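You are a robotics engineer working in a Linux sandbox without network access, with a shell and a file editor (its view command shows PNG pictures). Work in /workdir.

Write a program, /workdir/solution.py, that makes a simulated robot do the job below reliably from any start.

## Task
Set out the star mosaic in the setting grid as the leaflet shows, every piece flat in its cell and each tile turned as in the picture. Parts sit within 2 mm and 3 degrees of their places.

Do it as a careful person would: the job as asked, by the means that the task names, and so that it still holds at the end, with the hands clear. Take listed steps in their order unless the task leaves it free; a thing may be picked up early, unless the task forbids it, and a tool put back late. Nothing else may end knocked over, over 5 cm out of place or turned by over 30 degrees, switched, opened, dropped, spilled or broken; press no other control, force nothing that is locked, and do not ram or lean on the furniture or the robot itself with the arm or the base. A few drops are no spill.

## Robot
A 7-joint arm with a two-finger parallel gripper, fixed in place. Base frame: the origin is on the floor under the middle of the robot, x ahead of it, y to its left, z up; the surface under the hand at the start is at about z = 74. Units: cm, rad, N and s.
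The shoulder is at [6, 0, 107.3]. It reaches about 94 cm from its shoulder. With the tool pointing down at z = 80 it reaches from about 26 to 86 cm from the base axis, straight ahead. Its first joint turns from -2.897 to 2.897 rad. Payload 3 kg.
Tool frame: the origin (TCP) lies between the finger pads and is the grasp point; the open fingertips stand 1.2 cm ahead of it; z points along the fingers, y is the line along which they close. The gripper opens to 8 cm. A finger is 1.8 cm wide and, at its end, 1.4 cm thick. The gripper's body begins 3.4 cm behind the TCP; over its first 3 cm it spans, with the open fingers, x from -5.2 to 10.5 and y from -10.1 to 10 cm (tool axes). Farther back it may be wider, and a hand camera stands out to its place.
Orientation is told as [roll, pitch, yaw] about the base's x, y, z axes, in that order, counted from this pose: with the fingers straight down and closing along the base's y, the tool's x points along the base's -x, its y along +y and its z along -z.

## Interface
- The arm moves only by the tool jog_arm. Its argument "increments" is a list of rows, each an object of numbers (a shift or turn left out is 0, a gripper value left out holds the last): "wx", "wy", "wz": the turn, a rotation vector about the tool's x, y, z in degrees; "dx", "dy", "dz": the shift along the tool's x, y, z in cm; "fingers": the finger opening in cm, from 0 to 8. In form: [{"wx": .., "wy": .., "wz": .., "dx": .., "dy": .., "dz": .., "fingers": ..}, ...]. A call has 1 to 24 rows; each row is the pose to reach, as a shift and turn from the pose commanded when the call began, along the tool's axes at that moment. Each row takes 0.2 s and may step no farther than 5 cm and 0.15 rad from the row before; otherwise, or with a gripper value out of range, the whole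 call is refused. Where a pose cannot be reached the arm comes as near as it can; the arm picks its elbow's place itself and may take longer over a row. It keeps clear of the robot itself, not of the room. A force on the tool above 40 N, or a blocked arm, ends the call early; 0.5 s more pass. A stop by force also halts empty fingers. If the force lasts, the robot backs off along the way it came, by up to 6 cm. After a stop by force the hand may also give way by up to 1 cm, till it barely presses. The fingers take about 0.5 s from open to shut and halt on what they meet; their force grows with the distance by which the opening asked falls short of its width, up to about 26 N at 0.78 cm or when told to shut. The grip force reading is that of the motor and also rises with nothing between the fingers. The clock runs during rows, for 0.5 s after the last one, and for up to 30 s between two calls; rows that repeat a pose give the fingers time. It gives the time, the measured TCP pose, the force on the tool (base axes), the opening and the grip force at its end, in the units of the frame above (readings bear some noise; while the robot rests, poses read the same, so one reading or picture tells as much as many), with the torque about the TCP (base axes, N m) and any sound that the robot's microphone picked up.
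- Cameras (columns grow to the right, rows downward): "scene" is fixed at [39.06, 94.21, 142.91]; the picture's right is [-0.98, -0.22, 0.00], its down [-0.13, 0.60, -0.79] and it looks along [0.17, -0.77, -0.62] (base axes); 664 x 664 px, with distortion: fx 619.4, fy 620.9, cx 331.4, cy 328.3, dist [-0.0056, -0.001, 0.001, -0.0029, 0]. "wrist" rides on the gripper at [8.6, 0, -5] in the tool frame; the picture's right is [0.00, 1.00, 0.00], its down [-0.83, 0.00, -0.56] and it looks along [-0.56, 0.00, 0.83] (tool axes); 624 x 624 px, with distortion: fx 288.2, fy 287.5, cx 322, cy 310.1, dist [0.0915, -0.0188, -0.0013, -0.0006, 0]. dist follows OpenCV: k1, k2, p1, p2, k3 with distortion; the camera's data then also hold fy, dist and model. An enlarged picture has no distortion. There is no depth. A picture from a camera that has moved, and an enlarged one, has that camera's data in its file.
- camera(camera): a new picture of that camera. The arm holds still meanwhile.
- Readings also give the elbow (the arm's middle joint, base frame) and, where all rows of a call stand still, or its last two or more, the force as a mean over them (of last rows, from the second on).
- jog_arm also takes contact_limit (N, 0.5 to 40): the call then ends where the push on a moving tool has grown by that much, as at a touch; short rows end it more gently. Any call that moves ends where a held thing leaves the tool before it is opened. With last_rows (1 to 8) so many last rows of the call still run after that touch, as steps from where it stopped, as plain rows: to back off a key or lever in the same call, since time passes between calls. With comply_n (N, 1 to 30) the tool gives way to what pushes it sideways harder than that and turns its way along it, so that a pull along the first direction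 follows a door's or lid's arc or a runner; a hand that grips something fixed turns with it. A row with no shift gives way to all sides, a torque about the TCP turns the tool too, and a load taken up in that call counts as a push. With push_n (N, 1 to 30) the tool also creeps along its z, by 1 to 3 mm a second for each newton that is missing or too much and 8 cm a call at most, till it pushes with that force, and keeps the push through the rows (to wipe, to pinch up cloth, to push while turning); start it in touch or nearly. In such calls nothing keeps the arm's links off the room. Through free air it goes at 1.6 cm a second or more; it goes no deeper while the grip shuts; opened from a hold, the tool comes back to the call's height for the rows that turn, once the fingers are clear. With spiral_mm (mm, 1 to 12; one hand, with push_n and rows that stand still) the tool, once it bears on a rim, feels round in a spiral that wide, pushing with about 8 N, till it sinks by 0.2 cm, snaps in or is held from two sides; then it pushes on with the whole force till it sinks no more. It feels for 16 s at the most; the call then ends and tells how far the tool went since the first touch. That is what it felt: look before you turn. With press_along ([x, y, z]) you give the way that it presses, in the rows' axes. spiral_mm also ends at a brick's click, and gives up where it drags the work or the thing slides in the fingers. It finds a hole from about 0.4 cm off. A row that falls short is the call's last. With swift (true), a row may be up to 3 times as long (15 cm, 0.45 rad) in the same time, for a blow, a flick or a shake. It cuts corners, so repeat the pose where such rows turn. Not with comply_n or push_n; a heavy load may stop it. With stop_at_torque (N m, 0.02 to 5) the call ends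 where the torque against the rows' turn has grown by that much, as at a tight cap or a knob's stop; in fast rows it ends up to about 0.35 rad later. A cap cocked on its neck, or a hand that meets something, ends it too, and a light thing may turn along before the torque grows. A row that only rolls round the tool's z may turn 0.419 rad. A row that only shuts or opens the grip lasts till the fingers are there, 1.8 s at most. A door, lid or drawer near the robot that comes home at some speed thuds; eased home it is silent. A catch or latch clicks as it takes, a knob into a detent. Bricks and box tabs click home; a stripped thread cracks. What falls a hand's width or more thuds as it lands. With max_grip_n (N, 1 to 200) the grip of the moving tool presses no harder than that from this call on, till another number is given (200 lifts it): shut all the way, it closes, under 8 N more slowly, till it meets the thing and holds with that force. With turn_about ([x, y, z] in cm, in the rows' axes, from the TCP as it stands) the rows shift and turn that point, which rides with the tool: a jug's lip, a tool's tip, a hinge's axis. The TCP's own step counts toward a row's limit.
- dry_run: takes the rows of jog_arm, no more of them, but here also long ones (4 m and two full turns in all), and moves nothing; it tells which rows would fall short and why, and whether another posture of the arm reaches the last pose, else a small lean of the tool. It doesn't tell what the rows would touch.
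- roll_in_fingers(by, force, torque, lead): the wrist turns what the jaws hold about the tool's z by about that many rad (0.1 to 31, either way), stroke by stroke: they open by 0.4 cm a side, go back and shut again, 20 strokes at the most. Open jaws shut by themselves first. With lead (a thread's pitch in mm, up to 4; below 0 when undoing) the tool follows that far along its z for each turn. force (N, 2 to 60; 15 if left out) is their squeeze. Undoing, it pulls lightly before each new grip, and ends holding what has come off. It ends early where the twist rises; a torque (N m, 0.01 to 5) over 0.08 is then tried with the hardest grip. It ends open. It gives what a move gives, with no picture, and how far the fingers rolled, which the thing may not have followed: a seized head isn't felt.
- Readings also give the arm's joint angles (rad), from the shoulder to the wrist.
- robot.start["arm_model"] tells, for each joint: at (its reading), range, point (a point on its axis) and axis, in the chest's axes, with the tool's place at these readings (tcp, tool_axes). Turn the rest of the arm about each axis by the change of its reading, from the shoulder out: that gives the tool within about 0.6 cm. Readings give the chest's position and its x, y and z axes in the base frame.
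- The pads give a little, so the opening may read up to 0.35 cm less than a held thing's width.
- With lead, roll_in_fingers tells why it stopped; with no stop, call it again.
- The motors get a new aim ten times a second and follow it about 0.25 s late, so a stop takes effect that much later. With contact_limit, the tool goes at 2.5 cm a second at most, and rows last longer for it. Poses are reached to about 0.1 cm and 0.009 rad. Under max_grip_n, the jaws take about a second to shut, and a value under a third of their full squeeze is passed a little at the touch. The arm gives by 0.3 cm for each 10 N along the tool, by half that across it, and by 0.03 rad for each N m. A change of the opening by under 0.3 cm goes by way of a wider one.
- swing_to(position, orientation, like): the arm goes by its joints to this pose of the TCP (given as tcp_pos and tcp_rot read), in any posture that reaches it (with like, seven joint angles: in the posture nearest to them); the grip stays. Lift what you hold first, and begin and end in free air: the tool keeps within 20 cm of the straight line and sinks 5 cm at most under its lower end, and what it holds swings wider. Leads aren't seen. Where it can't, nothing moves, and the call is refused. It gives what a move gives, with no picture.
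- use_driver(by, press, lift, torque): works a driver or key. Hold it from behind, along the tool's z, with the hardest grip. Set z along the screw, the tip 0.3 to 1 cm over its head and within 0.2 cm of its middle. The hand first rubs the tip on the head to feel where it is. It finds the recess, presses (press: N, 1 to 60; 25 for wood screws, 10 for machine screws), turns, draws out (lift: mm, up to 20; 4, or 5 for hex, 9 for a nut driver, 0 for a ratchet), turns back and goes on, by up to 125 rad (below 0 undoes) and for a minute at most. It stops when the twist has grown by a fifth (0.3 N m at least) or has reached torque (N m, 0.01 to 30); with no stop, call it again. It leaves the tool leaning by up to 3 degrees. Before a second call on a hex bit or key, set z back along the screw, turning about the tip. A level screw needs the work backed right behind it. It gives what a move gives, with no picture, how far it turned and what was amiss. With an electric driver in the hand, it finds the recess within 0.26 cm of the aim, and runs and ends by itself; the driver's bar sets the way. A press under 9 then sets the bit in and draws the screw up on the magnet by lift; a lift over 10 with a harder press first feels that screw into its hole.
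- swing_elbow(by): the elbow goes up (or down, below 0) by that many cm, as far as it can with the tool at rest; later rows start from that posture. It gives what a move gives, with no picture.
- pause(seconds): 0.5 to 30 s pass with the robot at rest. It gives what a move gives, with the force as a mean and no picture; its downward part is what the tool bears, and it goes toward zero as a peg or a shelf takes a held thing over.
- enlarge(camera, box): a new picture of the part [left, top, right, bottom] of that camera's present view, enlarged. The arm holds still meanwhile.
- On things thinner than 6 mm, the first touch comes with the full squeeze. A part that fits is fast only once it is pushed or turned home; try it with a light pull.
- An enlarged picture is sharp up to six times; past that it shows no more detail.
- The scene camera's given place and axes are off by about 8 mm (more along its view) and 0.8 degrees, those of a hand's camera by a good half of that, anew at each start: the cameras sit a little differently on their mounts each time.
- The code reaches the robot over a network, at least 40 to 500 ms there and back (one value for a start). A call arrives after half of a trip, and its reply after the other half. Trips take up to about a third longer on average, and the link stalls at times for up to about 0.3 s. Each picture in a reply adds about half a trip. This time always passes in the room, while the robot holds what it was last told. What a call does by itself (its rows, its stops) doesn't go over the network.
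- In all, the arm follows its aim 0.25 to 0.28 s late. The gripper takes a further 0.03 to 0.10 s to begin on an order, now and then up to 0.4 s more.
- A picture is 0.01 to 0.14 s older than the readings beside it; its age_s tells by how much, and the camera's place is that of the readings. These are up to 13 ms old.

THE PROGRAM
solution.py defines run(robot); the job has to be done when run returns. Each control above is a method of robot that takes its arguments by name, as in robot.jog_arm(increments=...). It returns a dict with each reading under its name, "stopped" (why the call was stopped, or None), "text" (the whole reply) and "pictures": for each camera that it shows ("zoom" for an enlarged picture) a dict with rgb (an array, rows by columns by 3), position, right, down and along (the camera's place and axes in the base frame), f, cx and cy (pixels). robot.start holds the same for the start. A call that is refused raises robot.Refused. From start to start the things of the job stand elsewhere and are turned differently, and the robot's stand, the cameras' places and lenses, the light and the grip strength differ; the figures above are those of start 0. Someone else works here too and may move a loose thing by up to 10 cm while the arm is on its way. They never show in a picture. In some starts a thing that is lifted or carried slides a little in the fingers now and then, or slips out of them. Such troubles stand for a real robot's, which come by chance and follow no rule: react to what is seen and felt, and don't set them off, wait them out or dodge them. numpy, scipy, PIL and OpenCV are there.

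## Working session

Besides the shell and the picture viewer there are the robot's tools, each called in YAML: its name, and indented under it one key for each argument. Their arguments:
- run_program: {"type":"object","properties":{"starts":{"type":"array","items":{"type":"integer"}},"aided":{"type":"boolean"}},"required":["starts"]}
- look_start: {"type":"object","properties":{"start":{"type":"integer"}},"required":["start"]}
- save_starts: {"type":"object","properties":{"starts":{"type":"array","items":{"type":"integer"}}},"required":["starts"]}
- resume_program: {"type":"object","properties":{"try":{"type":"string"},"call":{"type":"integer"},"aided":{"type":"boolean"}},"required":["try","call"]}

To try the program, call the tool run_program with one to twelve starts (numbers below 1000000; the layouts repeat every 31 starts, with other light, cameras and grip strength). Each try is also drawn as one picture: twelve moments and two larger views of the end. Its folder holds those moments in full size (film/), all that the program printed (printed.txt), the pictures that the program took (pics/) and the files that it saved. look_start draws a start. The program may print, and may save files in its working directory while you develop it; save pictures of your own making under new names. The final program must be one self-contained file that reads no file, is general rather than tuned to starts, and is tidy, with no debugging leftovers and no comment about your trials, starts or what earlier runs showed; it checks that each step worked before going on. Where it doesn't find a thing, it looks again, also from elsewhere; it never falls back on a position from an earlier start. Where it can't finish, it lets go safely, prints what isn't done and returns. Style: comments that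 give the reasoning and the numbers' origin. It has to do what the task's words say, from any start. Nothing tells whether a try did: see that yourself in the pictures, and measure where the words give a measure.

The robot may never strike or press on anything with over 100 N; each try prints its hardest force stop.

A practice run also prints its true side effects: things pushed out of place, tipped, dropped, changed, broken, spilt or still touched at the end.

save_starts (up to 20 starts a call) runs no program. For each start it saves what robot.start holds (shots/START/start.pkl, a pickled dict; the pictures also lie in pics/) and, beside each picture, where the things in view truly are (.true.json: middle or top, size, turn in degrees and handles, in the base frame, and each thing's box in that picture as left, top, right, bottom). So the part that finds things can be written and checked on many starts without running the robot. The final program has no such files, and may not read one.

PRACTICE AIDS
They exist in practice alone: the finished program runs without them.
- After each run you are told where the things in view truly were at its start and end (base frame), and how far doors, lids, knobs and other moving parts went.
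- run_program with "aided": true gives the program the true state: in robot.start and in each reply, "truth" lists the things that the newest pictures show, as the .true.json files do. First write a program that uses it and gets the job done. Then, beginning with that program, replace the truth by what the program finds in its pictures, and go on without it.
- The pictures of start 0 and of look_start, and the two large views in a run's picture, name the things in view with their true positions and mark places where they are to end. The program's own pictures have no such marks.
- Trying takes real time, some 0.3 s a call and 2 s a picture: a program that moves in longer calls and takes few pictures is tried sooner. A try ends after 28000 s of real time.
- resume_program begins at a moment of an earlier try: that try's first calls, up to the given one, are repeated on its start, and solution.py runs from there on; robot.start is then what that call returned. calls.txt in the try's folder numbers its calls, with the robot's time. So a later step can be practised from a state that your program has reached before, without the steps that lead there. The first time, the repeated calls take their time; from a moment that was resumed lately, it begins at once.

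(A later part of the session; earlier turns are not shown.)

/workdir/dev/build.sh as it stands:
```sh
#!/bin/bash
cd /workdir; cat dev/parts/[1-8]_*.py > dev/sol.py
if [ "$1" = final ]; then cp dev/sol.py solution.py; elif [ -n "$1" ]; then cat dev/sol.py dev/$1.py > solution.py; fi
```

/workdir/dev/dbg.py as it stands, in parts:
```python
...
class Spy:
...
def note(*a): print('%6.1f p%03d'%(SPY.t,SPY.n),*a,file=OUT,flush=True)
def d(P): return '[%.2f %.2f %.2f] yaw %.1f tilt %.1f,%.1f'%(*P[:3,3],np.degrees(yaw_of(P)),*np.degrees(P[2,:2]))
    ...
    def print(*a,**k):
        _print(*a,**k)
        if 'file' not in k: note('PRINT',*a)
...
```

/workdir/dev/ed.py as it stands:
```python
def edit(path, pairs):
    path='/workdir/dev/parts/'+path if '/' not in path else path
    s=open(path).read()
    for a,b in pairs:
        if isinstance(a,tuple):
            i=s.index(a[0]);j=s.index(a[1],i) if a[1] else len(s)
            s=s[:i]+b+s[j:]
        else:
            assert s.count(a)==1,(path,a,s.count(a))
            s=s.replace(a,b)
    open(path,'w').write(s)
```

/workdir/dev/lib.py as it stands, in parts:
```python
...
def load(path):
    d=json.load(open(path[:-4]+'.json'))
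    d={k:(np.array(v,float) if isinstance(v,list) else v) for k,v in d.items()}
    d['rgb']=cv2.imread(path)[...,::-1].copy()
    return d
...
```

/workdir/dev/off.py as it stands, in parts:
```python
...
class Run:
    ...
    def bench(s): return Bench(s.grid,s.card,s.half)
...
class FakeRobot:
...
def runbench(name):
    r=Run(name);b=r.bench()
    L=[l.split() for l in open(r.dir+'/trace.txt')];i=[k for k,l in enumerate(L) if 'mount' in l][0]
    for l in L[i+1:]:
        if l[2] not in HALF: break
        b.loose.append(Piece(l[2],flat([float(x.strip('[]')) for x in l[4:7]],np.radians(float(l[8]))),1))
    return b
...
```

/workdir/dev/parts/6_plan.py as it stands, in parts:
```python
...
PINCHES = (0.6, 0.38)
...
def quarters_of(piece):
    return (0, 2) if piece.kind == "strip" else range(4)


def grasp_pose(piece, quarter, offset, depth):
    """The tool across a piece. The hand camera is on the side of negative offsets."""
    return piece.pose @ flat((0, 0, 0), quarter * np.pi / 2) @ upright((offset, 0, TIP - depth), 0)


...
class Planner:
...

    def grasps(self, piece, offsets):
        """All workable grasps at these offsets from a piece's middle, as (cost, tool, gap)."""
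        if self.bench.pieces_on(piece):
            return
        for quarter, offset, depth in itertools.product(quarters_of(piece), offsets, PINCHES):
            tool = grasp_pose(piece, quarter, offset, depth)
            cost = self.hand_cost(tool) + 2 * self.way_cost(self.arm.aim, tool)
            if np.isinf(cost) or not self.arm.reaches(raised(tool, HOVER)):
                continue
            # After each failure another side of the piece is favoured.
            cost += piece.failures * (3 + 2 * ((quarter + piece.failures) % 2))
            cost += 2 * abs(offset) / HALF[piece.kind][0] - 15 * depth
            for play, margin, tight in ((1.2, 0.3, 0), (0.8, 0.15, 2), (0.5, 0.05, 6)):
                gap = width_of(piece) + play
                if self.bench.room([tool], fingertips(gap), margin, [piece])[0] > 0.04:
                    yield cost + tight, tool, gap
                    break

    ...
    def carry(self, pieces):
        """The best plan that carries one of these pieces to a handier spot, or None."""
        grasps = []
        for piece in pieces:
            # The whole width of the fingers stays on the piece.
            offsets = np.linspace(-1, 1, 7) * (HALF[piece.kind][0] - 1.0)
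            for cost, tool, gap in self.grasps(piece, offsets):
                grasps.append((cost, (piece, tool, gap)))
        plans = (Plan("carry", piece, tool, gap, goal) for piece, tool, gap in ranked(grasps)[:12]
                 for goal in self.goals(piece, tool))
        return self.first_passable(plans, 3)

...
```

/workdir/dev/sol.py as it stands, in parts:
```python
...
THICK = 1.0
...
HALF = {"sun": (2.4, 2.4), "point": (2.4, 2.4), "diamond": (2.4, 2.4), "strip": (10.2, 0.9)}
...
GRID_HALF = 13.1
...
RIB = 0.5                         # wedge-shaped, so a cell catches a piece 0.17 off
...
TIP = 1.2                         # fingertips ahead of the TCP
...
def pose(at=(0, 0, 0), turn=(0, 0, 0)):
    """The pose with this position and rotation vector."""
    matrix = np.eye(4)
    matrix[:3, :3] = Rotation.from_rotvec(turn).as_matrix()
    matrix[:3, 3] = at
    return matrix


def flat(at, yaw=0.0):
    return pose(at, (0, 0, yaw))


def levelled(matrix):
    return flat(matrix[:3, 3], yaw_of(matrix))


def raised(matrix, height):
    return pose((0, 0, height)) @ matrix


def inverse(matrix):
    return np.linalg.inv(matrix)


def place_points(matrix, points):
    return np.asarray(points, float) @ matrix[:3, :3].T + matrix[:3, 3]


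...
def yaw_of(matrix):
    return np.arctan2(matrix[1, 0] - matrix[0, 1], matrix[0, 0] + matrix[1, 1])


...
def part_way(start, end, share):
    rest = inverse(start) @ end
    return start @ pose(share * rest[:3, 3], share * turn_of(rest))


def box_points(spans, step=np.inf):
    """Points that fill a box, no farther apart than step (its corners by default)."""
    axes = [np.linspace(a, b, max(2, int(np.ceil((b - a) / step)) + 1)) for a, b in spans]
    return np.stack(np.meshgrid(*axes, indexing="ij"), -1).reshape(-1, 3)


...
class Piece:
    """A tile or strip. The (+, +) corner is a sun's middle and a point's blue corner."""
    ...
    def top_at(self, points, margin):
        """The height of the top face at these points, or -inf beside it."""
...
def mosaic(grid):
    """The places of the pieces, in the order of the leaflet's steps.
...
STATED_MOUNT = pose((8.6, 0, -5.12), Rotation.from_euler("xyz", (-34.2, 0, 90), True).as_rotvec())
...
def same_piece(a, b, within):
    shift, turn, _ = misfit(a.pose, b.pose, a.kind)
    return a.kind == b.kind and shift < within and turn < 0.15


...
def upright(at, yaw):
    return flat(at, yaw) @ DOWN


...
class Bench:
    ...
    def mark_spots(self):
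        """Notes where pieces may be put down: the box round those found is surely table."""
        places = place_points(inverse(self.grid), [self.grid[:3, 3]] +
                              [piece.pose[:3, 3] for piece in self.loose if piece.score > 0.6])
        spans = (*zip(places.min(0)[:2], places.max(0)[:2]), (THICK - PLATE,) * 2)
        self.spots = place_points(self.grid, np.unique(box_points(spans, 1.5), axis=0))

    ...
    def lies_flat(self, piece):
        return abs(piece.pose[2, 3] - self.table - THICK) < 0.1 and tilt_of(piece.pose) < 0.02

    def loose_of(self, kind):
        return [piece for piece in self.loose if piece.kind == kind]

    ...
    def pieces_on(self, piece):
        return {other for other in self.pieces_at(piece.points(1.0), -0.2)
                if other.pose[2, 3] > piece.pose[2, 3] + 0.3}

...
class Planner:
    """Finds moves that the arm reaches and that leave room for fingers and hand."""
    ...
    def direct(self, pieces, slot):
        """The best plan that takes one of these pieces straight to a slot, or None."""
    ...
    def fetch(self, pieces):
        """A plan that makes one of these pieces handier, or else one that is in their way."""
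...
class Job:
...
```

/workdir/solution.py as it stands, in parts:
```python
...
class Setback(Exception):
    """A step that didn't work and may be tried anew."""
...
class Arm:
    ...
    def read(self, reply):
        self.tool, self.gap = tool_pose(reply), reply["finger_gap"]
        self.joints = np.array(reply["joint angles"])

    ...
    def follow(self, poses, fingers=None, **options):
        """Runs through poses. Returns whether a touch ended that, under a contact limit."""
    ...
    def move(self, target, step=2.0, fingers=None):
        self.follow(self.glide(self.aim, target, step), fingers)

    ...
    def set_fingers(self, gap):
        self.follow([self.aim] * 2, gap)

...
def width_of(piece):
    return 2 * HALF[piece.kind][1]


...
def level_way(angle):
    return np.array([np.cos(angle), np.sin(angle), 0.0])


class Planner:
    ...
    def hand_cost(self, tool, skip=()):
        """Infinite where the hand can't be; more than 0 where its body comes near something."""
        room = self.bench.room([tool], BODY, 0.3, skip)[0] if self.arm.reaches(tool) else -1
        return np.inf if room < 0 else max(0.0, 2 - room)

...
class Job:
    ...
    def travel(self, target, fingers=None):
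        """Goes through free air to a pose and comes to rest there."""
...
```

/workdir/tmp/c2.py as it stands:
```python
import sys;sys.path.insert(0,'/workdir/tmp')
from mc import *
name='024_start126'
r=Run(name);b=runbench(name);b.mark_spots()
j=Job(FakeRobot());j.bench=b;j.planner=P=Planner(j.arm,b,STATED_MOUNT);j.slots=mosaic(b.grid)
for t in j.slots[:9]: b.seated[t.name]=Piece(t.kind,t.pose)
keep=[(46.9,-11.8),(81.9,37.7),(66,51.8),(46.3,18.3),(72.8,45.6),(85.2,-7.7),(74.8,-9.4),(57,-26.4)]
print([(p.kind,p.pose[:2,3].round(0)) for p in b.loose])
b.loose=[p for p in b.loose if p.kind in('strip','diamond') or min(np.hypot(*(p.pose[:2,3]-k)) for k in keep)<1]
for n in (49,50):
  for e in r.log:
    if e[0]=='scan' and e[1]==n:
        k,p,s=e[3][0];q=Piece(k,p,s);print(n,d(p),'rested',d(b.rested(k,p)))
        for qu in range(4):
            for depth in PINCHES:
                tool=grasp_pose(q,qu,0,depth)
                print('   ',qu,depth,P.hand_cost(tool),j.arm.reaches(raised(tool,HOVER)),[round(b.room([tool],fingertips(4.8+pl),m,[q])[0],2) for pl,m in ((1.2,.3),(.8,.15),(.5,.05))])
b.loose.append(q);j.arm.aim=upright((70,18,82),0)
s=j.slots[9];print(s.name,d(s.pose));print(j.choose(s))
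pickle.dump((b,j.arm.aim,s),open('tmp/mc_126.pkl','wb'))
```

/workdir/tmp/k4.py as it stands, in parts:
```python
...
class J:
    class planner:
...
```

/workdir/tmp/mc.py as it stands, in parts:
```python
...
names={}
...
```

View /workdir/tmp/a.png

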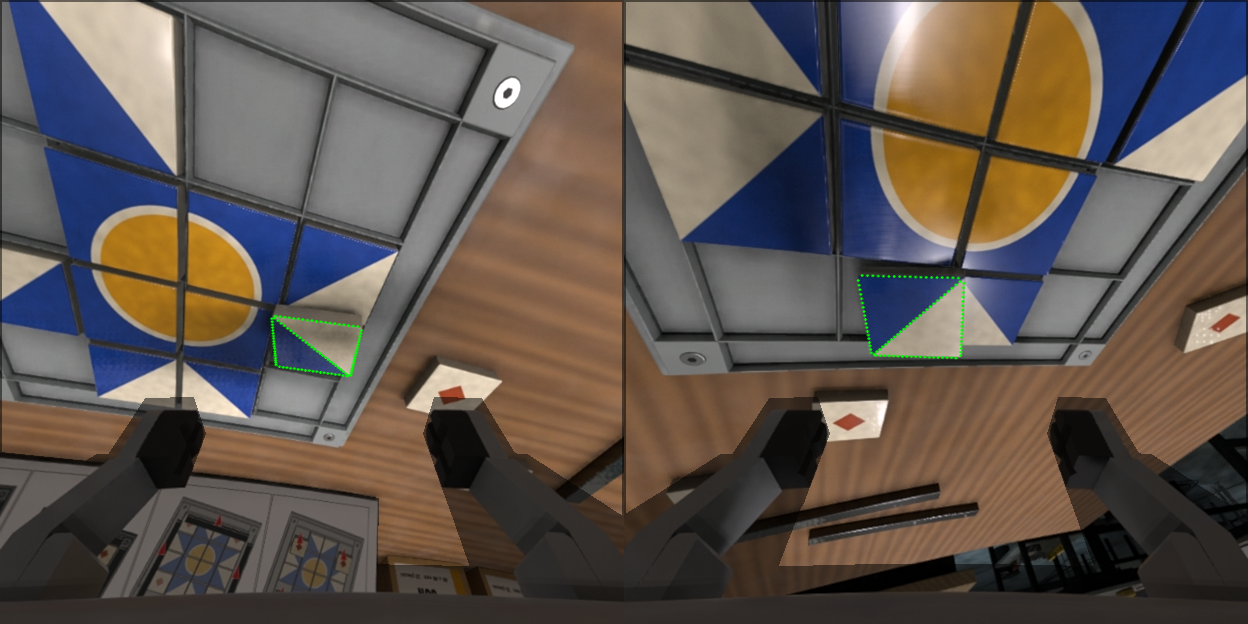

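```bash
cd /workdir && grep -n "def same_piece" -A14 dev/parts/*.py; cat > tmp/mc3.py <<'E'
"""pieces dropped on the grid: is there a plan?"""
import sys;sys.path.insert(0,'/workdir/tmp')
from mc import *
from scipy.optimize import linprog
def true_surface(b,pts):
    L=place_points(inverse(b.grid),pts)[:,:2];A=np.abs(L)
    h=np.where(A.max(1)<GRID_HALF,b.grid[2,3],b.table)
    for ax in (0,1):
        dist=np.min(np.abs(A[:,ax,None]-np.array([0,5.2,10.4,12.6])),1)
        h=np.where((dist<0.13)&(A.max(1)<12.75),b.grid[2,3]+RIB,h)
    h=np.where((A.min(1)>10.4)&(A.max(1)<GRID_HALF)|(A.max(1)>12.6)&(A.max(1)<GRID_HALF),b.grid[2,3]+RIB,h)
    for q in [*b.seated.values(),*b.loose]: h=np.maximum(h,q.top_at(pts,-0.05))
    return h
def rest(b,kind,where):
    a,c=HALF[kind];base=box_points(((-a+.05,a-.05),(-c+.05,c-.05),(1,1)),0.12);base=np.unique(base,axis=0)
    under=true_surface(b,place_points(where,base));m=under>under.min()
    m|=(abs(base[:,0])>a-0.1)|(abs(base[:,1])>c-0.1)
    pl=linprog((0,0,1),-base[m],-under[m],bounds=((-0.6,0.6),(-0.6,0.6),(None,None))).x
    low=raised(where,pl[2]-where[2,3])@pose(turn=(np.arctan(pl[1]),-np.arctan(pl[0]),0))
    return low@pose((0,0,THICK))
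def case(seed):
    rng=np.random.default_rng(seed);name=names[rng.choice(list(names))];b=runbench(name)
    j=Job(FakeRobot());j.bench=b;b.mark_spots();j.planner=Planner(j.arm,b,STATED_MOUNT);j.slots=mosaic(b.grid)
    k=rng.integers(20);s=j.slots[k]
    for t in j.slots[:k]:
        b.seated[t.name]=Piece(t.kind,t.pose);b.loose.remove(b.loose_of(t.kind)[0])
    b.loose.remove(b.loose_of(s.kind)[0])
    if rng.random()<0.5: w=s.pose@flat((*rng.normal(0,1.2,2),0),rng.normal(0,0.2))
    else: w=b.grid@flat((*rng.uniform(-15,15,2),0),rng.uniform(-3.2,3.2))
    true=rest(b,s.kind,w)
    e=rng.normal(0,0.08)*np.array([rng.normal(0,.6),rng.normal(0,.6),1]);seen=pose(e)@true@pose(turn=(*rng.normal(0,0.02 if s.kind!='strip' else 0.004,2),0))
    if abs(true[2,3]-b.table-THICK)<0.05: seen=true
    p=Piece(s.kind,seen,0.95,failures=2);b.loose.append(p);j.arm.aim=upright((*seen[:2,3],82),yaw_of(b.grid))
    return j,b,s,p,true
def sim(seed):
    j,b,s,p,true=case(seed)
    for n in range(5):
        plan=j.planner.direct([p],s) or j.planner.fetch([p])
        if not plan or plan.piece is p: break
        plan.piece.pose=plan.goal
    if not plan: print(seed,s.name,'FAIL',d(inverse(b.grid)@true),'| from slot',d(inverse(s.pose)@true),same_piece(p,s,3),flush=True)
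    return plan.deed if plan else 'none'
if __name__=='__main__':
    t=time.time();r=[]
    for seed in (range(int(sys.argv[1]),int(sys.argv[2])) if sys.argv[1]!='-' else map(int,sys.argv[2:])):
        r.append(sim(seed))
        if time.time()-t>400: break
    print(len(r),np.unique(r,return_counts=True))
E
(python tmp/mc3.py 0 300 > tmp/o1.txt 2>&1 & python tmp/mc3.py 1000 1300 > tmp/o2.txt 2>&1; wait); cat tmp/o1.txt tmp/o2.txt
```

```text
dev/parts/3_pieces.py:90:def same_piece(a, b, within):
dev/parts/3_pieces.py-91-    shift, turn, _ = misfit(a.pose, b.pose, a.kind)
dev/parts/3_pieces.py-92-    return a.kind == b.kind and shift < within and turn < 0.15
dev/parts/3_pieces.py-93-
dev/parts/3_pieces.py-94-
dev/parts/3_pieces.py-95-def distinct(pieces):
dev/parts/3_pieces.py-96-    """The pieces, best first, without those that overlap a better one."""
dev/parts/3_pieces.py-97-    kept = []
dev/parts/3_pieces.py-98-    for piece in sorted(pieces, key=lambda piece: -piece.score):
dev/parts/3_pieces.py-99-        if not any(overlap(piece, other) for other in kept):
dev/parts/3_pieces.py-100-            kept.append(piece)
dev/parts/3_pieces.py-101-    return kept
dev/parts/3_pieces.py-102-
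dev/parts/3_pieces.py-103-
dev/parts/3_pieces.py-104-def edges(kind, eye):
4 step 6, strip 3 FAIL [14.64 -12.95 1.00] yaw 39.4 tilt -2.3,29.5 | from slot [12.95 26.14 -0.00] yaw 129.4 tilt -2.3,29.5 False
40 step 5, diamond 3 FAIL [13.68 -13.37 1.28] yaw 69.9 tilt 0.0,25.7 | from slot [-21.48 5.57 0.28] yaw -110.1 tilt 0.0,25.7 False
72 step 6, strip 1 FAIL [13.83 0.70 1.31] yaw 74.0 tilt -5.0,17.0 | from slot [0.70 -2.33 0.31] yaw -16.0 tilt -5.0,17.0 False
116 step 2, sun 4 FAIL [14.11 13.54 1.12] yaw 2.8 tilt -22.4,0.0 | from slot [16.14 -11.51 0.12] yaw -87.2 tilt -22.4,0.0 False
124 step 5, diamond 4 FAIL [14.37 7.44 1.15] yaw 57.0 tilt -9.4,14.2 | from slot [-15.24 6.57 0.15] yaw 147.0 tilt -9.4,14.2 False
179 step 6, strip 3 FAIL [14.35 -11.15 0.92] yaw 85.9 tilt -1.9,29.5 | from slot [11.15 25.85 -0.08] yaw 175.9 tilt -1.9,29.5 False
226 step 5, diamond 2 FAIL [13.86 9.89 1.29] yaw 40.3 tilt -14.6,12.4 | from slot [2.09 -21.66 0.29] yaw -49.7 tilt -14.6,12.4 False
234 step 6, strip 1 FAIL [11.10 0.59 1.74] yaw 89.8 tilt -0.1,17.2 | from slot [0.59 0.40 0.74] yaw -0.2 tilt -0.1,17.2 True
238 step 4, point 1 FAIL [13.92 2.77 1.27] yaw 126.8 tilt 11.4,15.1 | from slot [-6.12 -5.37 0.27] yaw -53.2 tilt 11.4,15.1 False
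256 step 5, diamond 3 FAIL [15.09 -1.03 1.02] yaw -128.9 tilt 9.0,-11.3 | from slot [-22.89 -6.77 0.02] yaw 51.1 tilt 9.0,-11.3 False
277 step 4, point 3 FAIL [-8.67 3.61 1.50] yaw -8.7 tilt 0.0,0.0 | from slot [-0.87 1.01 0.50] yaw -8.7 tilt 0.0,0.0 False
283 step 5, diamond 3 FAIL [-8.66 -7.81 1.29] yaw 179.8 tilt 7.3,-0.0 | from slot [0.86 0.01 0.29] yaw -0.2 tilt 7.3,-0.0 True
289 step 6, strip 1 FAIL [12.40 -0.25 1.50] yaw 93.1 tilt 0.0,0.0 | from slot [-0.25 -0.90 0.50] yaw 3.1 tilt 0.0,0.0 True
300 (array(['carry', 'none', 'set', 'slide'], dtype='<U5'), array([ 10,  13, 275,   2]))
1045 step 6, strip 1 FAIL [11.25 0.53 1.71] yaw 90.5 tilt 0.0,16.2 | from slot [0.53 0.25 0.71] yaw 0.5 tilt 0.0,16.2 True
1121 step 2, sun 3 FAIL [14.50 -2.21 1.08] yaw -11.4 tilt -18.0,-3.7 | from slot [17.10 0.39 0.08] yaw -11.4 tilt -18.0,-3.7 False
1131 step 5, diamond 1 FAIL [8.23 8.86 1.50] yaw -0.8 tilt 0.0,0.0 | from slot [0.43 1.06 0.50] yaw -0.8 tilt 0.0,0.0 True
1143 step 6, strip 1 FAIL [12.79 1.38 1.50] yaw 83.4 tilt 0.0,0.0 | from slot [1.38 -1.29 0.50] yaw -6.6 tilt 0.0,0.0 True
1150 step 4, point 2 FAIL [14.21 1.57 1.19] yaw -62.2 tilt -8.5,-15.9 | from slot [6.23 11.61 0.19] yaw 27.8 tilt -8.5,-15.9 False
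1208 step 4, point 2 FAIL [13.95 14.12 1.09] yaw 175.1 tilt -0.0,21.7 | from slot [-6.32 11.35 0.09] yaw -94.9 tilt -0.0,21.7 False
1277 step 3, point 1 FAIL [13.26 14.05 1.21] yaw 108.7 tilt -16.6,8.5 | from slot [11.45 -5.46 0.21] yaw 18.7 tilt -16.6,8.5 False
1287 step 5, diamond 1 FAIL [8.84 7.85 1.31] yaw 0.5 tilt 7.8,0.0 | from slot [1.04 0.05 0.31] yaw 0.5 tilt 7.8,0.0 True
300 (array(['carry', 'none', 'set'], dtype='<U5'), array([  8,   8, 284]))
```

```bash
cd /workdir && cp -r dev/parts dev/parts_v7 && python - <<'E'
import sys;sys.path.insert(0,'/workdir/dev')
from ed import edit
edit('6_plan.py',[('''def grasp_pose(piece, quarter, offset, depth):
    """The tool across a piece. The hand camera is on the side of negative offsets."""
    return piece.pose @ flat((0, 0, 0), quarter * np.pi / 2) @ upright((offset, 0, TIP - depth), 0)
''','''def grasp_pose(piece, quarter, offset, depth, share=1.0):
    """The tool across a piece, with this share of its tilt. The depth counts on the lower side.

    The hand camera is on the side of negative offsets.
    """
    spot = piece.pose @ flat((0, 0, 0), quarter * np.pi / 2) @ pose((offset, 0, 0))
    frame = part_way(levelled(spot), spot, share)
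    drop = HALF[piece.kind][1] * abs(frame[:3, 2] @ spot[:3, 1])
    return frame @ upright((0, 0, TIP - depth - drop), 0)
'''),
('''    def grasps(self, piece, offsets):
        """All workable grasps at these offsets from a piece's middle, as (cost, tool, gap)."""
        if self.bench.pieces_on(piece):
            return
        for quarter, offset, depth in itertools.product(quarters_of(piece), offsets, PINCHES):
            tool = grasp_pose(piece, quarter, offset, depth)
''','''    def grasps(self, piece, offsets, depths=PINCHES, shares=(1.0,)):
        """All workable grasps at these offsets from a piece's middle, as (cost, tool, gap)."""
        if self.bench.pieces_on(piece):
            return
        choices = itertools.product(quarters_of(piece), offsets, depths, shares)
        for quarter, offset, depth, share in choices:
            tool = grasp_pose(piece, quarter, offset, depth, share)
'''),
('''            cost += 2 * abs(offset) / HALF[piece.kind][0] - 15 * depth
''','''            cost += 2 * abs(offset) / HALF[piece.kind][0] - 15 * depth - 4 * share
'''),
('''            for cost, tool, gap in self.grasps(piece, offsets):
                grasps.append((cost, (piece, tool, gap)))
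''','''            # A propped piece may leave room only for a shallow pinch or a more upright hand.
            makeshifts = () if self.bench.lies_flat(piece) else ((*PINCHES, 0.25), (1, 0.6, 0.3, 0))
            for cost, tool, gap in self.grasps(piece, offsets, *makeshifts):
                grasps.append((cost, (piece, tool, gap)))
''')])
E
dev/build.sh; python tmp/c2.py | tail -2; time python tmp/mc3.py - 4 40 72 116 124 179 226 234 238 256 277 283 289 1045 1121 1131 1143 1150 1208 1277 1287; python - <<'E'
import pickle
L=pickle.load(open('/workdir/runs/024_start126/log.pkl','rb'))
c=[e for e in L if e[0]=='call' and e[1]=='camera']
th=c[49][3]['truth'];th=th['things'] if isinstance(th,dict) else th
print([t for t in th if abs(t['centre'][0]-69.8)<0.3])
E
```

```text
       [-0.   ,  0.   ,  1.   , 75.025],
       [ 0.   ,  0.   ,  0.   ,  1.   ]])))
179 step 6, strip 3 FAIL [14.35 -11.15 0.92] yaw 85.9 tilt -1.9,29.5 | from slot [11.15 25.85 -0.08] yaw 175.9 tilt -1.9,29.5 False
1143 step 6, strip 1 FAIL [12.79 1.38 1.50] yaw 83.4 tilt 0.0,0.0 | from slot [1.38 -1.29 0.50] yaw -6.6 tilt 0.0,0.0 True
1208 step 4, point 2 FAIL [13.95 14.12 1.09] yaw 175.1 tilt -0.0,21.7 | from slot [-6.32 11.35 0.09] yaw -94.9 tilt -0.0,21.7 False
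21 (array(['carry', 'none'], dtype='<U5'), array([18,  3]))
[{'name': 'point mosaic tile', 'centre': [69.8, 17.7, 76.1], 'size': [4.8, 4.8, 1.0], 'yaw': 101.0, 'tilt': 14, 'foot_top_z': [74.8, 77.3]}]
real	1m4.474s
user	1m2.321s
sys	0m2.008s
```

```bash
cd /workdir && ls dev; cat dev/faults.py | tail -40; echo ------; tail -45 dev/faults2.py; echo -----; tail -40 dev/faults3.py
```

```text
build.sh
dbg.py
ed.py
faults.py
faults2.py
faults3.py
lib.py
off.py
parts
parts_v1
parts_v2
parts_v3
parts_v4
parts_v5
parts_v6
parts_v7
sol.py
x1.py
x2.py
x2b.py
xhead.py
_lower=Job.lower_into
def lower_into(self,goal):
    f=FAULTS.pop(len(self.bench.seated),None)
    if not f: return _lower(self,goal)
    note('FAULT',f)
    how,dx,dy,turn=f
    g=pose((dx,dy,0))@goal@flat((0,0,0),np.radians(turn))
    if how=='off': return _lower(self,g)
    self.travel(raised(g,THICK+1.3)@inverse(self.held))
    self.arm.set_fingers(width_of(self.carried)+1.0);self.arm.follow([self.arm.aim]*2);self.arm.move(raised(self.arm.aim,1),fingers=0.2)
    raise Setback('injected slip')
Job.lower_into=lower_into
------
_adv=Job.advance
def advance(self,slot):
    f=STACKS.pop(len(self.bench.seated),None)
    if not f: return _adv(self,slot)
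    note('FAULT',f)
    top,under,dx,dy,turn,forget=f
    b,pl=self.bench,self.planner
    plan=pl.carry([p for p in b.loose_of(top) if b.lies_flat(p)])
    if not plan: return
    self.look_at(plan.piece,pl.lookout(plan.piece))
    plan=pl.carry([min(b.loose_of(top),key=lambda p:apart(p.pose,plan.piece.pose))])
    c=[p for p in b.loose_of(under) if plan and p is not plan.piece and pl.spare_over(p.pose)>4 and p.pose[0,3]<76 and not b.pieces_on(p) and b.lies_flat(p)]
    if not c: return
    u=min(c,key=lambda p:apart(p.pose,plan.piece.pose))
    self.travel(raised(plan.tool,HOVER),plan.gap);self.pick(plan)
    g=flat(u.pose[:3,3]+(dx,dy,0),yaw_of(plan.piece.pose)+np.radians(turn))
    self.travel(raised(g,THICK+1.5)@inverse(self.held))
    self.arm.set_fingers(width_of(self.carried)+1.0);self.arm.follow([self.arm.aim]*2);self.arm.move(raised(self.arm.aim,1),fingers=0.2)
    if forget: b.loose.remove(u)
    raise Setback('injected slip')
Job.advance=advance
-----
_adv=Job.advance
STACKS={16:0,18:1}
_cov=Job.is_covered
BLIND=[False]
Job.is_covered=lambda j,p:not BLIND[0] and _cov(j,p)
def advance(self,slot):
    f=STACKS.pop(len(self.bench.seated),None)
    if f is None: return _adv(self,slot)
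    rng=np.random.default_rng(int(abs(self.mount[0,3])*1e5)+f)
    b,pl=self.bench,self.planner
    plan=pl.carry([p for p in b.loose_of('strip') if b.lies_flat(p)])
    if not plan: return
    self.look_at(plan.piece,pl.lookout(plan.piece))
    top=min(b.loose_of('strip'),key=lambda p:apart(p.pose,plan.piece.pose))
    c=[p for p in b.loose_of('strip') if p is not top and pl.spare_over(p.pose)>3 and not b.pieces_on(p) and b.lies_flat(p)]
    if not c: return note('no fault')
    u=min(c,key=lambda p:apart(p.pose,top.pose))
    self.look_at(u,pl.lookout(u))
    u=min(b.loose_of('strip'),key=lambda p:apart(p.pose,u.pose))
    top=min(b.loose_of('strip'),key=lambda p:apart(p.pose,top.pose))
    plan=pl.carry([top])
    if not plan or u is top: return note('no fault')
    BLIND[0]=f==1 and rng.random()<0.6
    a=(rng.uniform(-1,1)*(1.5 if BLIND[0] else 5),rng.uniform(-.3,.3),0);t=rng.uniform(-10,10)
    gs=[u.pose@flat(a,np.radians(t)+k*np.pi) for k in (0,1)]
    gs=[g for g in gs if pl.hand_cost(raised(g,2.5)@inverse(top.pose)@plan.tool)<np.inf]
    if not gs: return note('no fault')
    g=min(gs,key=lambda g:abs(wrap(yaw_of(g)-yaw_of(top.pose))))
    note('FAULT',np.round(a,1),round(t),BLIND)
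    self.travel(raised(plan.tool,HOVER),plan.gap);self.pick(plan)
    self.travel(raised(g,THICK+1.5)@inverse(self.held))
    self.arm.move(raised(g,THICK+0.4)@inverse(self.held))
    self.arm.set_fingers(width_of(self.carried)+1.0);self.arm.follow([self.arm.aim]*2);self.arm.move(raised(self.arm.aim,1.5),fingers=0.2)
    raise Setback('injected slip')
Job.advance=advance
```

```bash
cd /workdir && head -8 dev/faults.py | cut -c1-200; (cat dev/dbg.py; cat <<'E'
_lower=Job.lower_into
TODO={4,6,8,9,11,13,15,16,18};FORCE=[None]
def lower_into(self,goal):
    n=len(self.bench.seated);FORCE[0]=None
    if n not in TODO: return _lower(self,goal)
    TODO.remove(n)
    rng=np.random.default_rng(int(abs(self.mount[0,3])*1e5)+n)
    strip=self.carried.kind=='strip'
    off=rng.uniform(0.6,1.6)*level_way(rng.uniform(0,6.3));turn=rng.choice([-1,1])*rng.uniform(9,12 if strip else 25)
    if not strip and rng.random()<0.3:
        off=place_points(self.bench.grid,(rng.uniform(0,12),rng.choice([-14,14]),1))-goal[:3,3]
    g=pose(off)@goal@flat((0,0,0),np.radians(turn))
    if self.planner.hand_cost(raised(g,THICK+1.3)@inverse(self.held))==np.inf: return _lower(self,goal)
    FORCE[0]=[((0.6,0.38),(0,)),((0.6,0.38),(0.3,)),((0.25,),(1,0.6)),None][rng.integers(4)]
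    note('FAULT',off.round(1),round(turn),FORCE)
    self.travel(raised(g,THICK+1.3)@inverse(self.held))
    self.arm.set_fingers(width_of(self.carried)+1.0);self.arm.follow([self.arm.aim]*2);self.arm.move(raised(self.arm.aim,1),fingers=0.2)
    raise Setback('injected slip')
Job.lower_into=lower_into
_grasps=Planner.grasps
def grasps(self,piece,offsets,depths=PINCHES,shares=(1.0,)):
    if FORCE[0] and not self.bench.lies_flat(piece):
        if len(shares)==1: return iter(())
        g=list(_grasps(self,piece,offsets,*FORCE[0]))
        if g: return iter(g)
    return _grasps(self,piece,offsets,depths,shares)
Planner.grasps=grasps
_pick=Job.pick
def pick(self,plan):
    if FORCE[0]: note('FORCED',FORCE)
    FORCE[0]=None
    return _pick(self,plan)
Job.pick=pick
E
) > dev/faults4.py; dev/build.sh faults4; python -c "import ast;ast.parse(open('solution.py').read())"
```

```text
_lower=Job.lower_into
def lower_into(self,goal):
    f=FAULTS.pop(len(self.bench.seated),None)
    if not f: return _lower(self,goal)
    note('FAULT',f)
    how,dx,dy,turn=f
    g=pose((dx,dy,0))@goal@flat((0,0,0),np.radians(turn))
    if how=='off': return _lower(self,g)
```

run_program:
  starts: [126,134,135,136,137,138]
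  aided: true

```text
start 126: the program ran to its end; ended at 1635 s after 719 calls; force stops 0; side effects: none; picture: runs/025_start126/film.png
truly, at the start (base frame, cm): sun mosaic tile middle [48.5, 30.5, 74.5], turned -6.0 degrees; point mosaic tile middle [46.9, -11.8, 74.5], turned 82.0 degrees; point mosaic tile middle [64.7, 30.2, 74.5], turned 94.0 degrees; diamond mosaic tile middle [81.9, 37.7, 74.5], turned -89.0 degrees; border strip middle [66.0, 51.8, 74.5], turned -3.0 degrees; sun mosaic tile middle [62.7, -8.2, 74.5], turned 1.0 degrees; point mosaic tile middle [57.0, 41.1, 74.5], turned 101.0 degrees; point mosaic tile middle [55.0, -8.6, 74.5], turned 171.0 degrees; diamond mosaic tile middle [46.3, 18.3, 74.5], turned 32.0 degrees; border strip middle [72.8, 45.6, 74.5], turned 6.0 degrees; sun mosaic tile middle [80.9, 28.9, 74.5], turned 90.0 degrees; point mosaic tile middle [85.2, -7.7, 74.5], turned -177.0 degrees; point mosaic tile middle [54.8, -20.1, 74.5], turned 88.0 degrees; diamond mosaic tile middle [74.8, -9.4, 74.5], turned -103.0 degrees; border strip middle [57.0, -26.4, 74.5], turned -7.0 degrees; sun mosaic tile middle [81.8, -18.7, 74.5], turned 122.0 degrees
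truly, at the end (base frame, cm): sun mosaic tile middle [70.8, 12.6, 75.3], turned 0.0 degrees; point mosaic tile middle [76.0, 7.4, 75.3], turned 0.0 degrees; point mosaic tile middle [65.6, 17.8, 75.3], turned 0.0 degrees; diamond mosaic tile middle [76.0, 2.2, 75.3], turned -90.0 degrees; border strip middle [68.2, 21.5, 75.3], turned 0.0 degrees; sun mosaic tile middle [65.6, 12.6, 75.3], turned 90.0 degrees; point mosaic tile middle [60.4, 12.6, 75.3], turned 180.0 degrees; point mosaic tile middle [60.4, 7.4, 75.3], turned 90.0 degrees; diamond mosaic tile middle [60.4, 17.8, 75.3], turned 90.0 degrees; border strip middle [56.7, 10.0, 75.3], turned -90.0 degrees; sun mosaic tile middle [70.8, 7.4, 75.3], turned -90.0 degrees; point mosaic tile middle [65.6, 2.2, 75.3], turned -90.0 degrees; point mosaic tile middle [70.8, 2.2, 75.3], turned -180.0 degrees; diamond mosaic tile middle [76.0, 17.8, 75.3], turned -90.0 degrees; border strip middle [68.2, -1.5, 75.3], turned 0.0 degrees; sun mosaic tile middle [65.6, 7.4, 75.3], turned 179.0 degrees
step 3, point 3: injected slip
step 4, point 1: stopped in row 10: the held thing left the tool; the commanded pose is now the measured one
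step 4, point 1: the piece has slipped
step 4, point 2: injected slip
step 4, point 4: injected slip
step 5, diamond 2: injected slip
step 5, diamond 4: injected slip
step 6, strip 1: injected slip
step 6, strip 1: the fingers did not close on the piece's width
step 6, strip 3: injected slip
step 6, strip 3: the piece is not felt at its cell
step 6, strip 3: the piece is not seen at its cell
The mosaic is set out.
robot time 1635.2 cpu 265 pics 111

start 134: the program ran to its end; ended at 995 s after 515 calls; force stops 0; side effects: none; picture: runs/025_start134/film.png
truly, at the start (base frame, cm): sun mosaic tile middle [45.3, 30.4, 74.5], turned -2.0 degrees; point mosaic tile middle [49.8, -19.2, 74.5], turned 62.0 degrees; point mosaic tile middle [64.1, 29.2, 74.5], turned 99.0 degrees; diamond mosaic tile middle [79.7, 38.8, 74.5], turned -92.0 degrees; border strip middle [69.5, 55.3, 74.5], turned 14.0 degrees; sun mosaic tile middle [64.1, -8.6, 74.5], turned -24.0 degrees; point mosaic tile middle [57.5, 37.8, 74.5], turned 70.0 degrees; point mosaic tile middle [46.1, 0.8, 74.5], turned -164.0 degrees; diamond mosaic tile middle [45.7, 21.0, 74.5], turned 22.0 degrees; border strip middle [57.5, 46.5, 74.5], turned 5.0 degrees; sun mosaic tile middle [81.9, 30.8, 74.5], turned 88.0 degrees; point mosaic tile middle [81.5, -10.5, 74.5], turned -161.0 degrees; point mosaic tile middle [58.1, -19.9, 74.5], turned 81.0 degrees; diamond mosaic tile middle [72.0, -11.5, 74.5], turned -85.0 degrees; border strip middle [61.1, -27.5, 74.5], turned 2.0 degrees; sun mosaic tile middle [83.3, -19.9, 74.5], turned 62.0 degrees
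truly, at the end (base frame, cm): sun mosaic tile middle [70.8, 12.6, 75.3], turned -1.0 degrees; point mosaic tile middle [49.7, 6.0, 74.5], turned 90.0 degrees; point mosaic tile middle [76.0, 12.6, 75.3], turned -90.0 degrees; diamond mosaic tile middle [79.7, 38.8, 74.5], turned -92.0 degrees; border strip middle [69.5, 55.3, 74.5], turned 14.0 degrees; sun mosaic tile middle [65.6, 12.6, 75.3], turned 90.0 degrees; point mosaic tile middle [65.6, 17.8, 75.3], turned 0.0 degrees; point mosaic tile middle [59.6, 7.8, 75.8], turned 68.0 degrees; diamond mosaic tile middle [48.5, 16.6, 74.5], turned 31.0 degrees; border strip middle [57.5, 46.5, 74.5], turned 5.0 degrees; sun mosaic tile middle [70.8, 7.4, 75.3], turned -90.0 degrees; point mosaic tile middle [61.4, -9.1, 74.5], turned 90.0 degrees; point mosaic tile middle [49.8, -1.5, 74.5], turned 90.0 degrees; diamond mosaic tile middle [72.0, -11.5, 74.5], turned -85.0 degrees; border strip middle [61.1, -27.5, 74.5], turned 2.0 degrees; sun mosaic tile middle [65.6, 7.4, 75.3], turned -179.0 degrees
step 3, point 1: injected slip
step 3, point 3: injected slip
step 3, point 3: the piece is not seen at its cell
step 3, point 3: the piece does not go down into its cell
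step 3, point 3: the piece is not seen at its cell
step 3, point 3: the piece does not go down into its cell
step 3, point 3: the piece is not seen at its cell
step 3, point 3: the piece does not go down into its cell
step 3, point 3: the piece is not seen at its cell
step 3, point 3: the piece does not go down into its cell
step 3, point 3: the piece is not seen at its cell
step 3, point 3: the piece does not go down into its cell
step 3, point 3: the piece is not seen at its cell
step 3, point 3: the piece does not go down into its cell
step 3, point 3: the piece is not seen at its cell
step 3, point 3: the piece does not go down into its cell
step 3, point 3: the piece is not seen at its cell
Not done (Trouble('step 3, point 3 did not succeed')): step 3, point 3; step 3, point 4; step 4, point 1; step 4, point 2; step 4, point 3; step 4, point 4; step 5, diamond 1; step 5, diamond 2; step 5, diamond 3; step 5, diamond 4; step 6, strip 1; step 6, strip 2; step 6, strip 3; step 6, strip 4
robot time 995.3 cpu 169 pics 93

start 135: the program ran to its end; ended at 1694 s after 730 calls; force stops 0; side effects: none; picture: runs/025_start135/film.png
truly, at the start (base frame, cm): sun mosaic tile middle [49.0, 29.2, 74.5], turned -9.0 degrees; point mosaic tile middle [55.4, -20.8, 74.5], turned 54.0 degrees; point mosaic tile middle [65.2, 29.8, 74.5], turned 84.0 degrees; diamond mosaic tile middle [81.5, 37.8, 74.5], turned -95.0 degrees; border strip middle [62.1, 54.2, 74.5], turned -20.0 degrees; sun mosaic tile middle [66.2, -10.1, 74.5], turned -12.0 degrees; point mosaic tile middle [56.9, 39.6, 74.5], turned 86.0 degrees; point mosaic tile middle [54.1, -8.8, 74.5], turned 173.0 degrees; diamond mosaic tile middle [49.0, 20.8, 74.5], turned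 -37.0 degrees; border strip middle [74.4, 43.8, 74.5], turned 2.0 degrees; sun mosaic tile middle [80.2, 30.0, 74.5], turned 92.0 degrees; point mosaic tile middle [81.1, -10.8, 74.5], turned -173.0 degrees; point mosaic tile middle [63.6, -17.0, 74.5], turned 91.0 degrees; diamond mosaic tile middle [73.5, -10.0, 74.5], turned -89.0 degrees; border strip middle [74.7, -24.5, 74.5], turned 4.0 degrees; sun mosaic tile middle [90.9, -17.2, 74.5], turned 66.0 degrees
truly, at the end (base frame, cm): sun mosaic tile middle [70.8, 12.6, 75.3], turned 0.0 degrees; point mosaic tile middle [76.0, 7.4, 75.3], turned 0.0 degrees; point mosaic tile middle [60.4, 7.4, 75.3], turned 90.0 degrees; diamond mosaic tile middle [76.0, 2.2, 75.3], turned -90.0 degrees; border strip middle [79.7, 10.0, 75.3], turned -90.0 degrees; sun mosaic tile middle [65.6, 12.6, 75.3], turned 90.0 degrees; point mosaic tile middle [70.8, 17.8, 75.3], turned 90.0 degrees; point mosaic tile middle [70.8, 2.2, 75.3], turned 180.0 degrees; diamond mosaic tile middle [60.4, 2.2, 75.3], turned -90.0 degrees; border strip middle [68.2, 21.5, 75.3], turned 0.0 degrees; sun mosaic tile middle [70.8, 7.4, 75.3], turned -90.0 degrees; point mosaic tile middle [60.4, 12.6, 75.3], turned 180.0 degrees; point mosaic tile middle [65.6, 2.2, 75.3], turned -90.0 degrees; diamond mosaic tile middle [76.0, 17.8, 75.3], turned 0.0 degrees; border strip middle [68.2, -1.5, 75.3], turned 0.0 degrees; sun mosaic tile middle [65.6, 7.4, 75.3], turned 179.0 degrees
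step 2, sun 2: stopped in row 5: the held thing left the tool; the commanded pose is now the measured one
step 3, point 1: injected slip
step 3, point 3: injected slip
step 4, point 1: injected slip
step 4, point 2: injected slip
step 4, point 2: stopped in row 8: the held thing left the tool; the commanded pose is now the measured one
step 5, diamond 2: injected slip
step 5, diamond 4: injected slip
step 6, strip 1: injected slip
step 6, strip 3: injected slip
step 6, strip 3: the piece is not felt at its cell
step 6, strip 3: the piece is not seen at its cell
The mosaic is set out.
robot time 1693.8 cpu 351 pics 115

start 136: the program ran to its end; ended at 1561 s after 774 calls; force stops 1, the hardest at 47 N; side effects: none; picture: runs/025_start136/film.png
truly, at the start (base frame, cm): sun mosaic tile middle [46.9, 28.6, 74.5], turned 3.0 degrees; point mosaic tile middle [47.3, -18.8, 74.5], turned 95.0 degrees; point mosaic tile middle [65.7, 30.7, 74.5], turned 89.0 degrees; diamond mosaic tile middle [82.9, 39.1, 74.5], turned -83.0 degrees; border strip middle [60.4, 52.4, 74.5], turned 6.0 degrees; sun mosaic tile middle [65.7, -7.9, 74.5], turned 7.0 degrees; point mosaic tile middle [57.1, 41.6, 74.5], turned 103.0 degrees; point mosaic tile middle [56.6, -9.1, 74.5], turned 157.0 degrees; diamond mosaic tile middle [46.6, 19.3, 74.5], turned 29.0 degrees; border strip middle [75.1, 46.5, 74.5], turned 1.0 degrees; sun mosaic tile middle [79.8, 31.9, 74.5], turned 93.0 degrees; point mosaic tile middle [80.8, -8.3, 74.5], turned -149.0 degrees; point mosaic tile middle [57.1, -19.4, 74.5], turned 104.0 degrees; diamond mosaic tile middle [73.1, -10.5, 74.5], turned -87.0 degrees; border strip middle [66.2, -26.7, 74.5], turned -7.0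 degrees; sun mosaic tile middle [83.2, -20.8, 74.5], turned 104.0 degrees
truly, at the end (base frame, cm): sun mosaic tile middle [70.8, 12.6, 75.3], turned 0.0 degrees; point mosaic tile middle [65.6, 2.2, 75.3], turned -90.0 degrees; point mosaic tile middle [70.8, 17.8, 75.3], turned 89.0 degrees; diamond mosaic tile middle [76.0, 2.2, 75.3], turned -90.0 degrees; border strip middle [68.2, 21.5, 75.3], turned 0.0 degrees; sun mosaic tile middle [65.6, 12.6, 75.3], turned 90.0 degrees; point mosaic tile middle [60.4, 12.6, 75.3], turned 180.0 degrees; point mosaic tile middle [60.4, 7.4, 75.3], turned 90.0 degrees; diamond mosaic tile middle [60.4, 17.8, 75.3], turned 0.0 degrees; border strip middle [75.1, 46.5, 74.5], turned 1.0 degrees; sun mosaic tile middle [70.8, 7.4, 75.3], turned -90.0 degrees; point mosaic tile middle [76.0, 7.4, 75.3], turned -1.0 degrees; point mosaic tile middle [70.8, 2.2, 75.3], turned 180.0 degrees; diamond mosaic tile middle [76.0, 17.8, 75.3], turned -90.0 degrees; border strip middle [79.7, 10.0, 75.3], turned 90.0 degrees; sun mosaic tile middle [65.6, 7.4, 75.3], turned 180.0 degrees
step 3, point 1: injected slip
step 3, point 3: injected slip
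step 4, point 1: injected slip
step 4, point 2: injected slip
step 4, point 4: injected slip
step 5, diamond 2: injected slip
step 5, diamond 4: injected slip
step 6, strip 1: injected slip
step 6, strip 1: the piece is not felt at its cell
step 6, strip 3: injected slip
step 6, strip 3: a finger met something beside the piece
step 6, strip 3: a finger met something beside the piece
step 6, strip 3: a finger met something beside the piece
step 6, strip 3: a finger met something beside the piece
step 6, strip 3: a finger met something beside the piece
step 6, strip 3: a finger met something beside the piece
step 6, strip 3: a finger met something beside the piece
step 6, strip 3: a finger met something beside the piece
step 6, strip 3: a finger met something beside the piece
step 6, strip 3: a finger met something beside the piece
step 6, strip 3: a finger met something beside the piece
step 6, strip 3: a finger met something beside the piece
step 6, strip 3: a finger met something beside the piece
step 6, strip 3: a finger met something beside the piece
Not done (Trouble('step 6, strip 3 did not succeed')): step 6, strip 3; step 6, strip 4
The hand did not withdraw: stopped in row 2: the force on the tool passed its limit at 47 N (the readings are from after the stop); the commanded pose is now the measured one
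robot time 1560.5 cpu 235 pics 123

start 137: the program ran to its end; ended at 1649 s after 707 calls; force stops 0; side effects: none; picture: runs/025_start137/film.png
truly, at the start (base frame, cm): sun mosaic tile middle [52.8, 38.6, 74.5], turned -30.0 degrees; point mosaic tile middle [47.7, -16.5, 74.5], turned 55.0 degrees; point mosaic tile middle [65.3, 29.0, 74.5], turned 90.0 degrees; diamond mosaic tile middle [81.0, 41.6, 74.5], turned -75.0 degrees; border strip middle [63.7, 55.5, 74.5], turned 7.0 degrees; sun mosaic tile middle [64.5, -9.8, 74.5], turned -7.0 degrees; point mosaic tile middle [63.8, 38.0, 74.5], turned 78.0 degrees; point mosaic tile middle [54.3, -7.4, 74.5], turned 170.0 degrees; diamond mosaic tile middle [58.5, 27.9, 74.5], turned -5.0 degrees; border strip middle [56.6, 48.1, 74.5], turned 7.0 degrees; sun mosaic tile middle [80.5, 29.2, 74.5], turned 103.0 degrees; point mosaic tile middle [79.9, -11.8, 74.5], turned -180.0 degrees; point mosaic tile middle [64.6, -17.7, 74.5], turned 122.0 degrees; diamond mosaic tile middle [72.6, -10.8, 74.5], turned -94.0 degrees; border strip middle [71.9, -25.8, 74.5], turned -3.0 degrees; sun mosaic tile middle [85.2, -20.2, 74.5], turned 98.0 degrees
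truly, at the end (base frame, cm): sun mosaic tile middle [65.6, 12.6, 75.3], turned 90.0 degrees; point mosaic tile middle [60.4, 7.4, 75.3], turned 90.0 degrees; point mosaic tile middle [70.8, 2.2, 75.3], turned 180.0 degrees; diamond mosaic tile middle [76.0, 2.2, 75.3], turned -90.0 degrees; border strip middle [56.7, 10.0, 75.3], turned -90.0 degrees; sun mosaic tile middle [70.8, 12.6, 75.3], turned 0.0 degrees; point mosaic tile middle [76.0, 7.4, 75.3], turned 0.0 degrees; point mosaic tile middle [70.8, 17.8, 75.3], turned 90.0 degrees; diamond mosaic tile middle [60.4, 17.8, 75.3], turned 0.0 degrees; border strip middle [68.2, 21.5, 75.3], turned 0.0 degrees; sun mosaic tile middle [65.6, 7.4, 75.3], turned -180.0 degrees; point mosaic tile middle [76.0, 12.6, 75.3], turned -90.0 degrees; point mosaic tile middle [65.6, 2.2, 75.3], turned -90.0 degrees; diamond mosaic tile middle [76.0, 17.8, 75.3], turned -90.0 degrees; border strip middle [79.7, 10.0, 75.3], turned 90.0 degrees; sun mosaic tile middle [70.8, 7.4, 75.3], turned -90.0 degrees
step 3, point 1: injected slip
step 3, point 3: injected slip
step 4, point 1: injected slip
step 4, point 2: injected slip
step 4, point 4: injected slip
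step 5, diamond 2: injected slip
step 5, diamond 4: injected slip
step 6, strip 1: the fingers did not close on the piece's width
step 6, strip 1: injected slip
step 6, strip 1: the piece is not felt at its cell
The mosaic is set out.
robot time 1648.8 cpu 206 pics 107

start 138: the program ran to its end; ended at 1595 s after 758 calls; force stops 0; side effects: none; picture: runs/025_start138/film.png
truly, at the start (base frame, cm): sun mosaic tile middle [45.3, 29.4, 74.5], turned -36.0 degrees; point mosaic tile middle [48.1, -5.2, 74.5], turned 93.0 degrees; point mosaic tile middle [65.9, 31.0, 74.5], turned 58.0 degrees; diamond mosaic tile middle [82.9, 39.7, 74.5], turned -119.0 degrees; border strip middle [58.0, 52.9, 74.5], turned 1.0 degrees; sun mosaic tile middle [64.5, -9.4, 74.5], turned 9.0 degrees; point mosaic tile middle [62.2, 38.3, 74.5], turned 88.0 degrees; point mosaic tile middle [56.7, -14.8, 74.5], turned -172.0 degrees; diamond mosaic tile middle [53.9, 33.9, 74.5], turned 0.0 degrees; border strip middle [70.4, 46.0, 74.5], turned 3.0 degrees; sun mosaic tile middle [81.0, 30.3, 74.5], turned 115.0 degrees; point mosaic tile middle [80.7, -11.7, 74.5], turned 179.0 degrees; point mosaic tile middle [64.8, -19.2, 74.5], turned 79.0 degrees; diamond mosaic tile middle [73.3, -9.6, 74.5], turned -87.0 degrees; border strip middle [68.9, -27.0, 74.5], turned -5.0 degrees; sun mosaic tile middle [92.4, -14.1, 74.5], turned 64.0 degrees
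truly, at the end (base frame, cm): sun mosaic tile middle [70.8, 12.6, 75.3], turned 0.0 degrees; point mosaic tile middle [76.0, 12.6, 75.3], turned -90.0 degrees; point mosaic tile middle [65.6, 17.8, 75.3], turned 0.0 degrees; diamond mosaic tile middle [76.0, 2.2, 75.3], turned -180.0 degrees; border strip middle [68.2, 21.5, 75.3], turned 0.0 degrees; sun mosaic tile middle [65.6, 12.6, 75.3], turned 90.0 degrees; point mosaic tile middle [60.4, 7.4, 75.3], turned 90.0 degrees; point mosaic tile middle [65.6, 2.2, 75.3], turned -90.0 degrees; diamond mosaic tile middle [60.4, 17.8, 75.3], turned 0.0 degrees; border strip middle [79.7, 10.0, 75.3], turned -90.0 degrees; sun mosaic tile middle [65.6, 7.4, 75.3], turned 180.0 degrees; point mosaic tile middle [70.8, 17.8, 75.3], turned 90.0 degrees; point mosaic tile middle [70.8, 2.2, 75.3], turned 180.0 degrees; diamond mosaic tile middle [76.0, 17.8, 75.3], turned 0.0 degrees; border strip middle [68.2, -1.5, 75.3], turned 180.0 degrees; sun mosaic tile middle [70.8, 7.4, 75.3], turned -90.0 degrees
step 3, point 1: injected slip
step 3, point 3: injected slip
step 4, point 1: stopped in row 5: the held thing left the tool; the commanded pose is now the measured one
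step 4, point 1: injected slip
step 4, point 2: injected slip
step 5, diamond 2: injected slip
step 5, diamond 3: stopped in row 3: the held thing left the tool; the commanded pose is now the measured one
step 5, diamond 4: injected slip
step 6, strip 1: injected slip
step 6, strip 3: injected slip
step 6, strip 3: the piece is not felt at its cell
The mosaic is set out.
robot time 1595.4 cpu 290 pics 114
```

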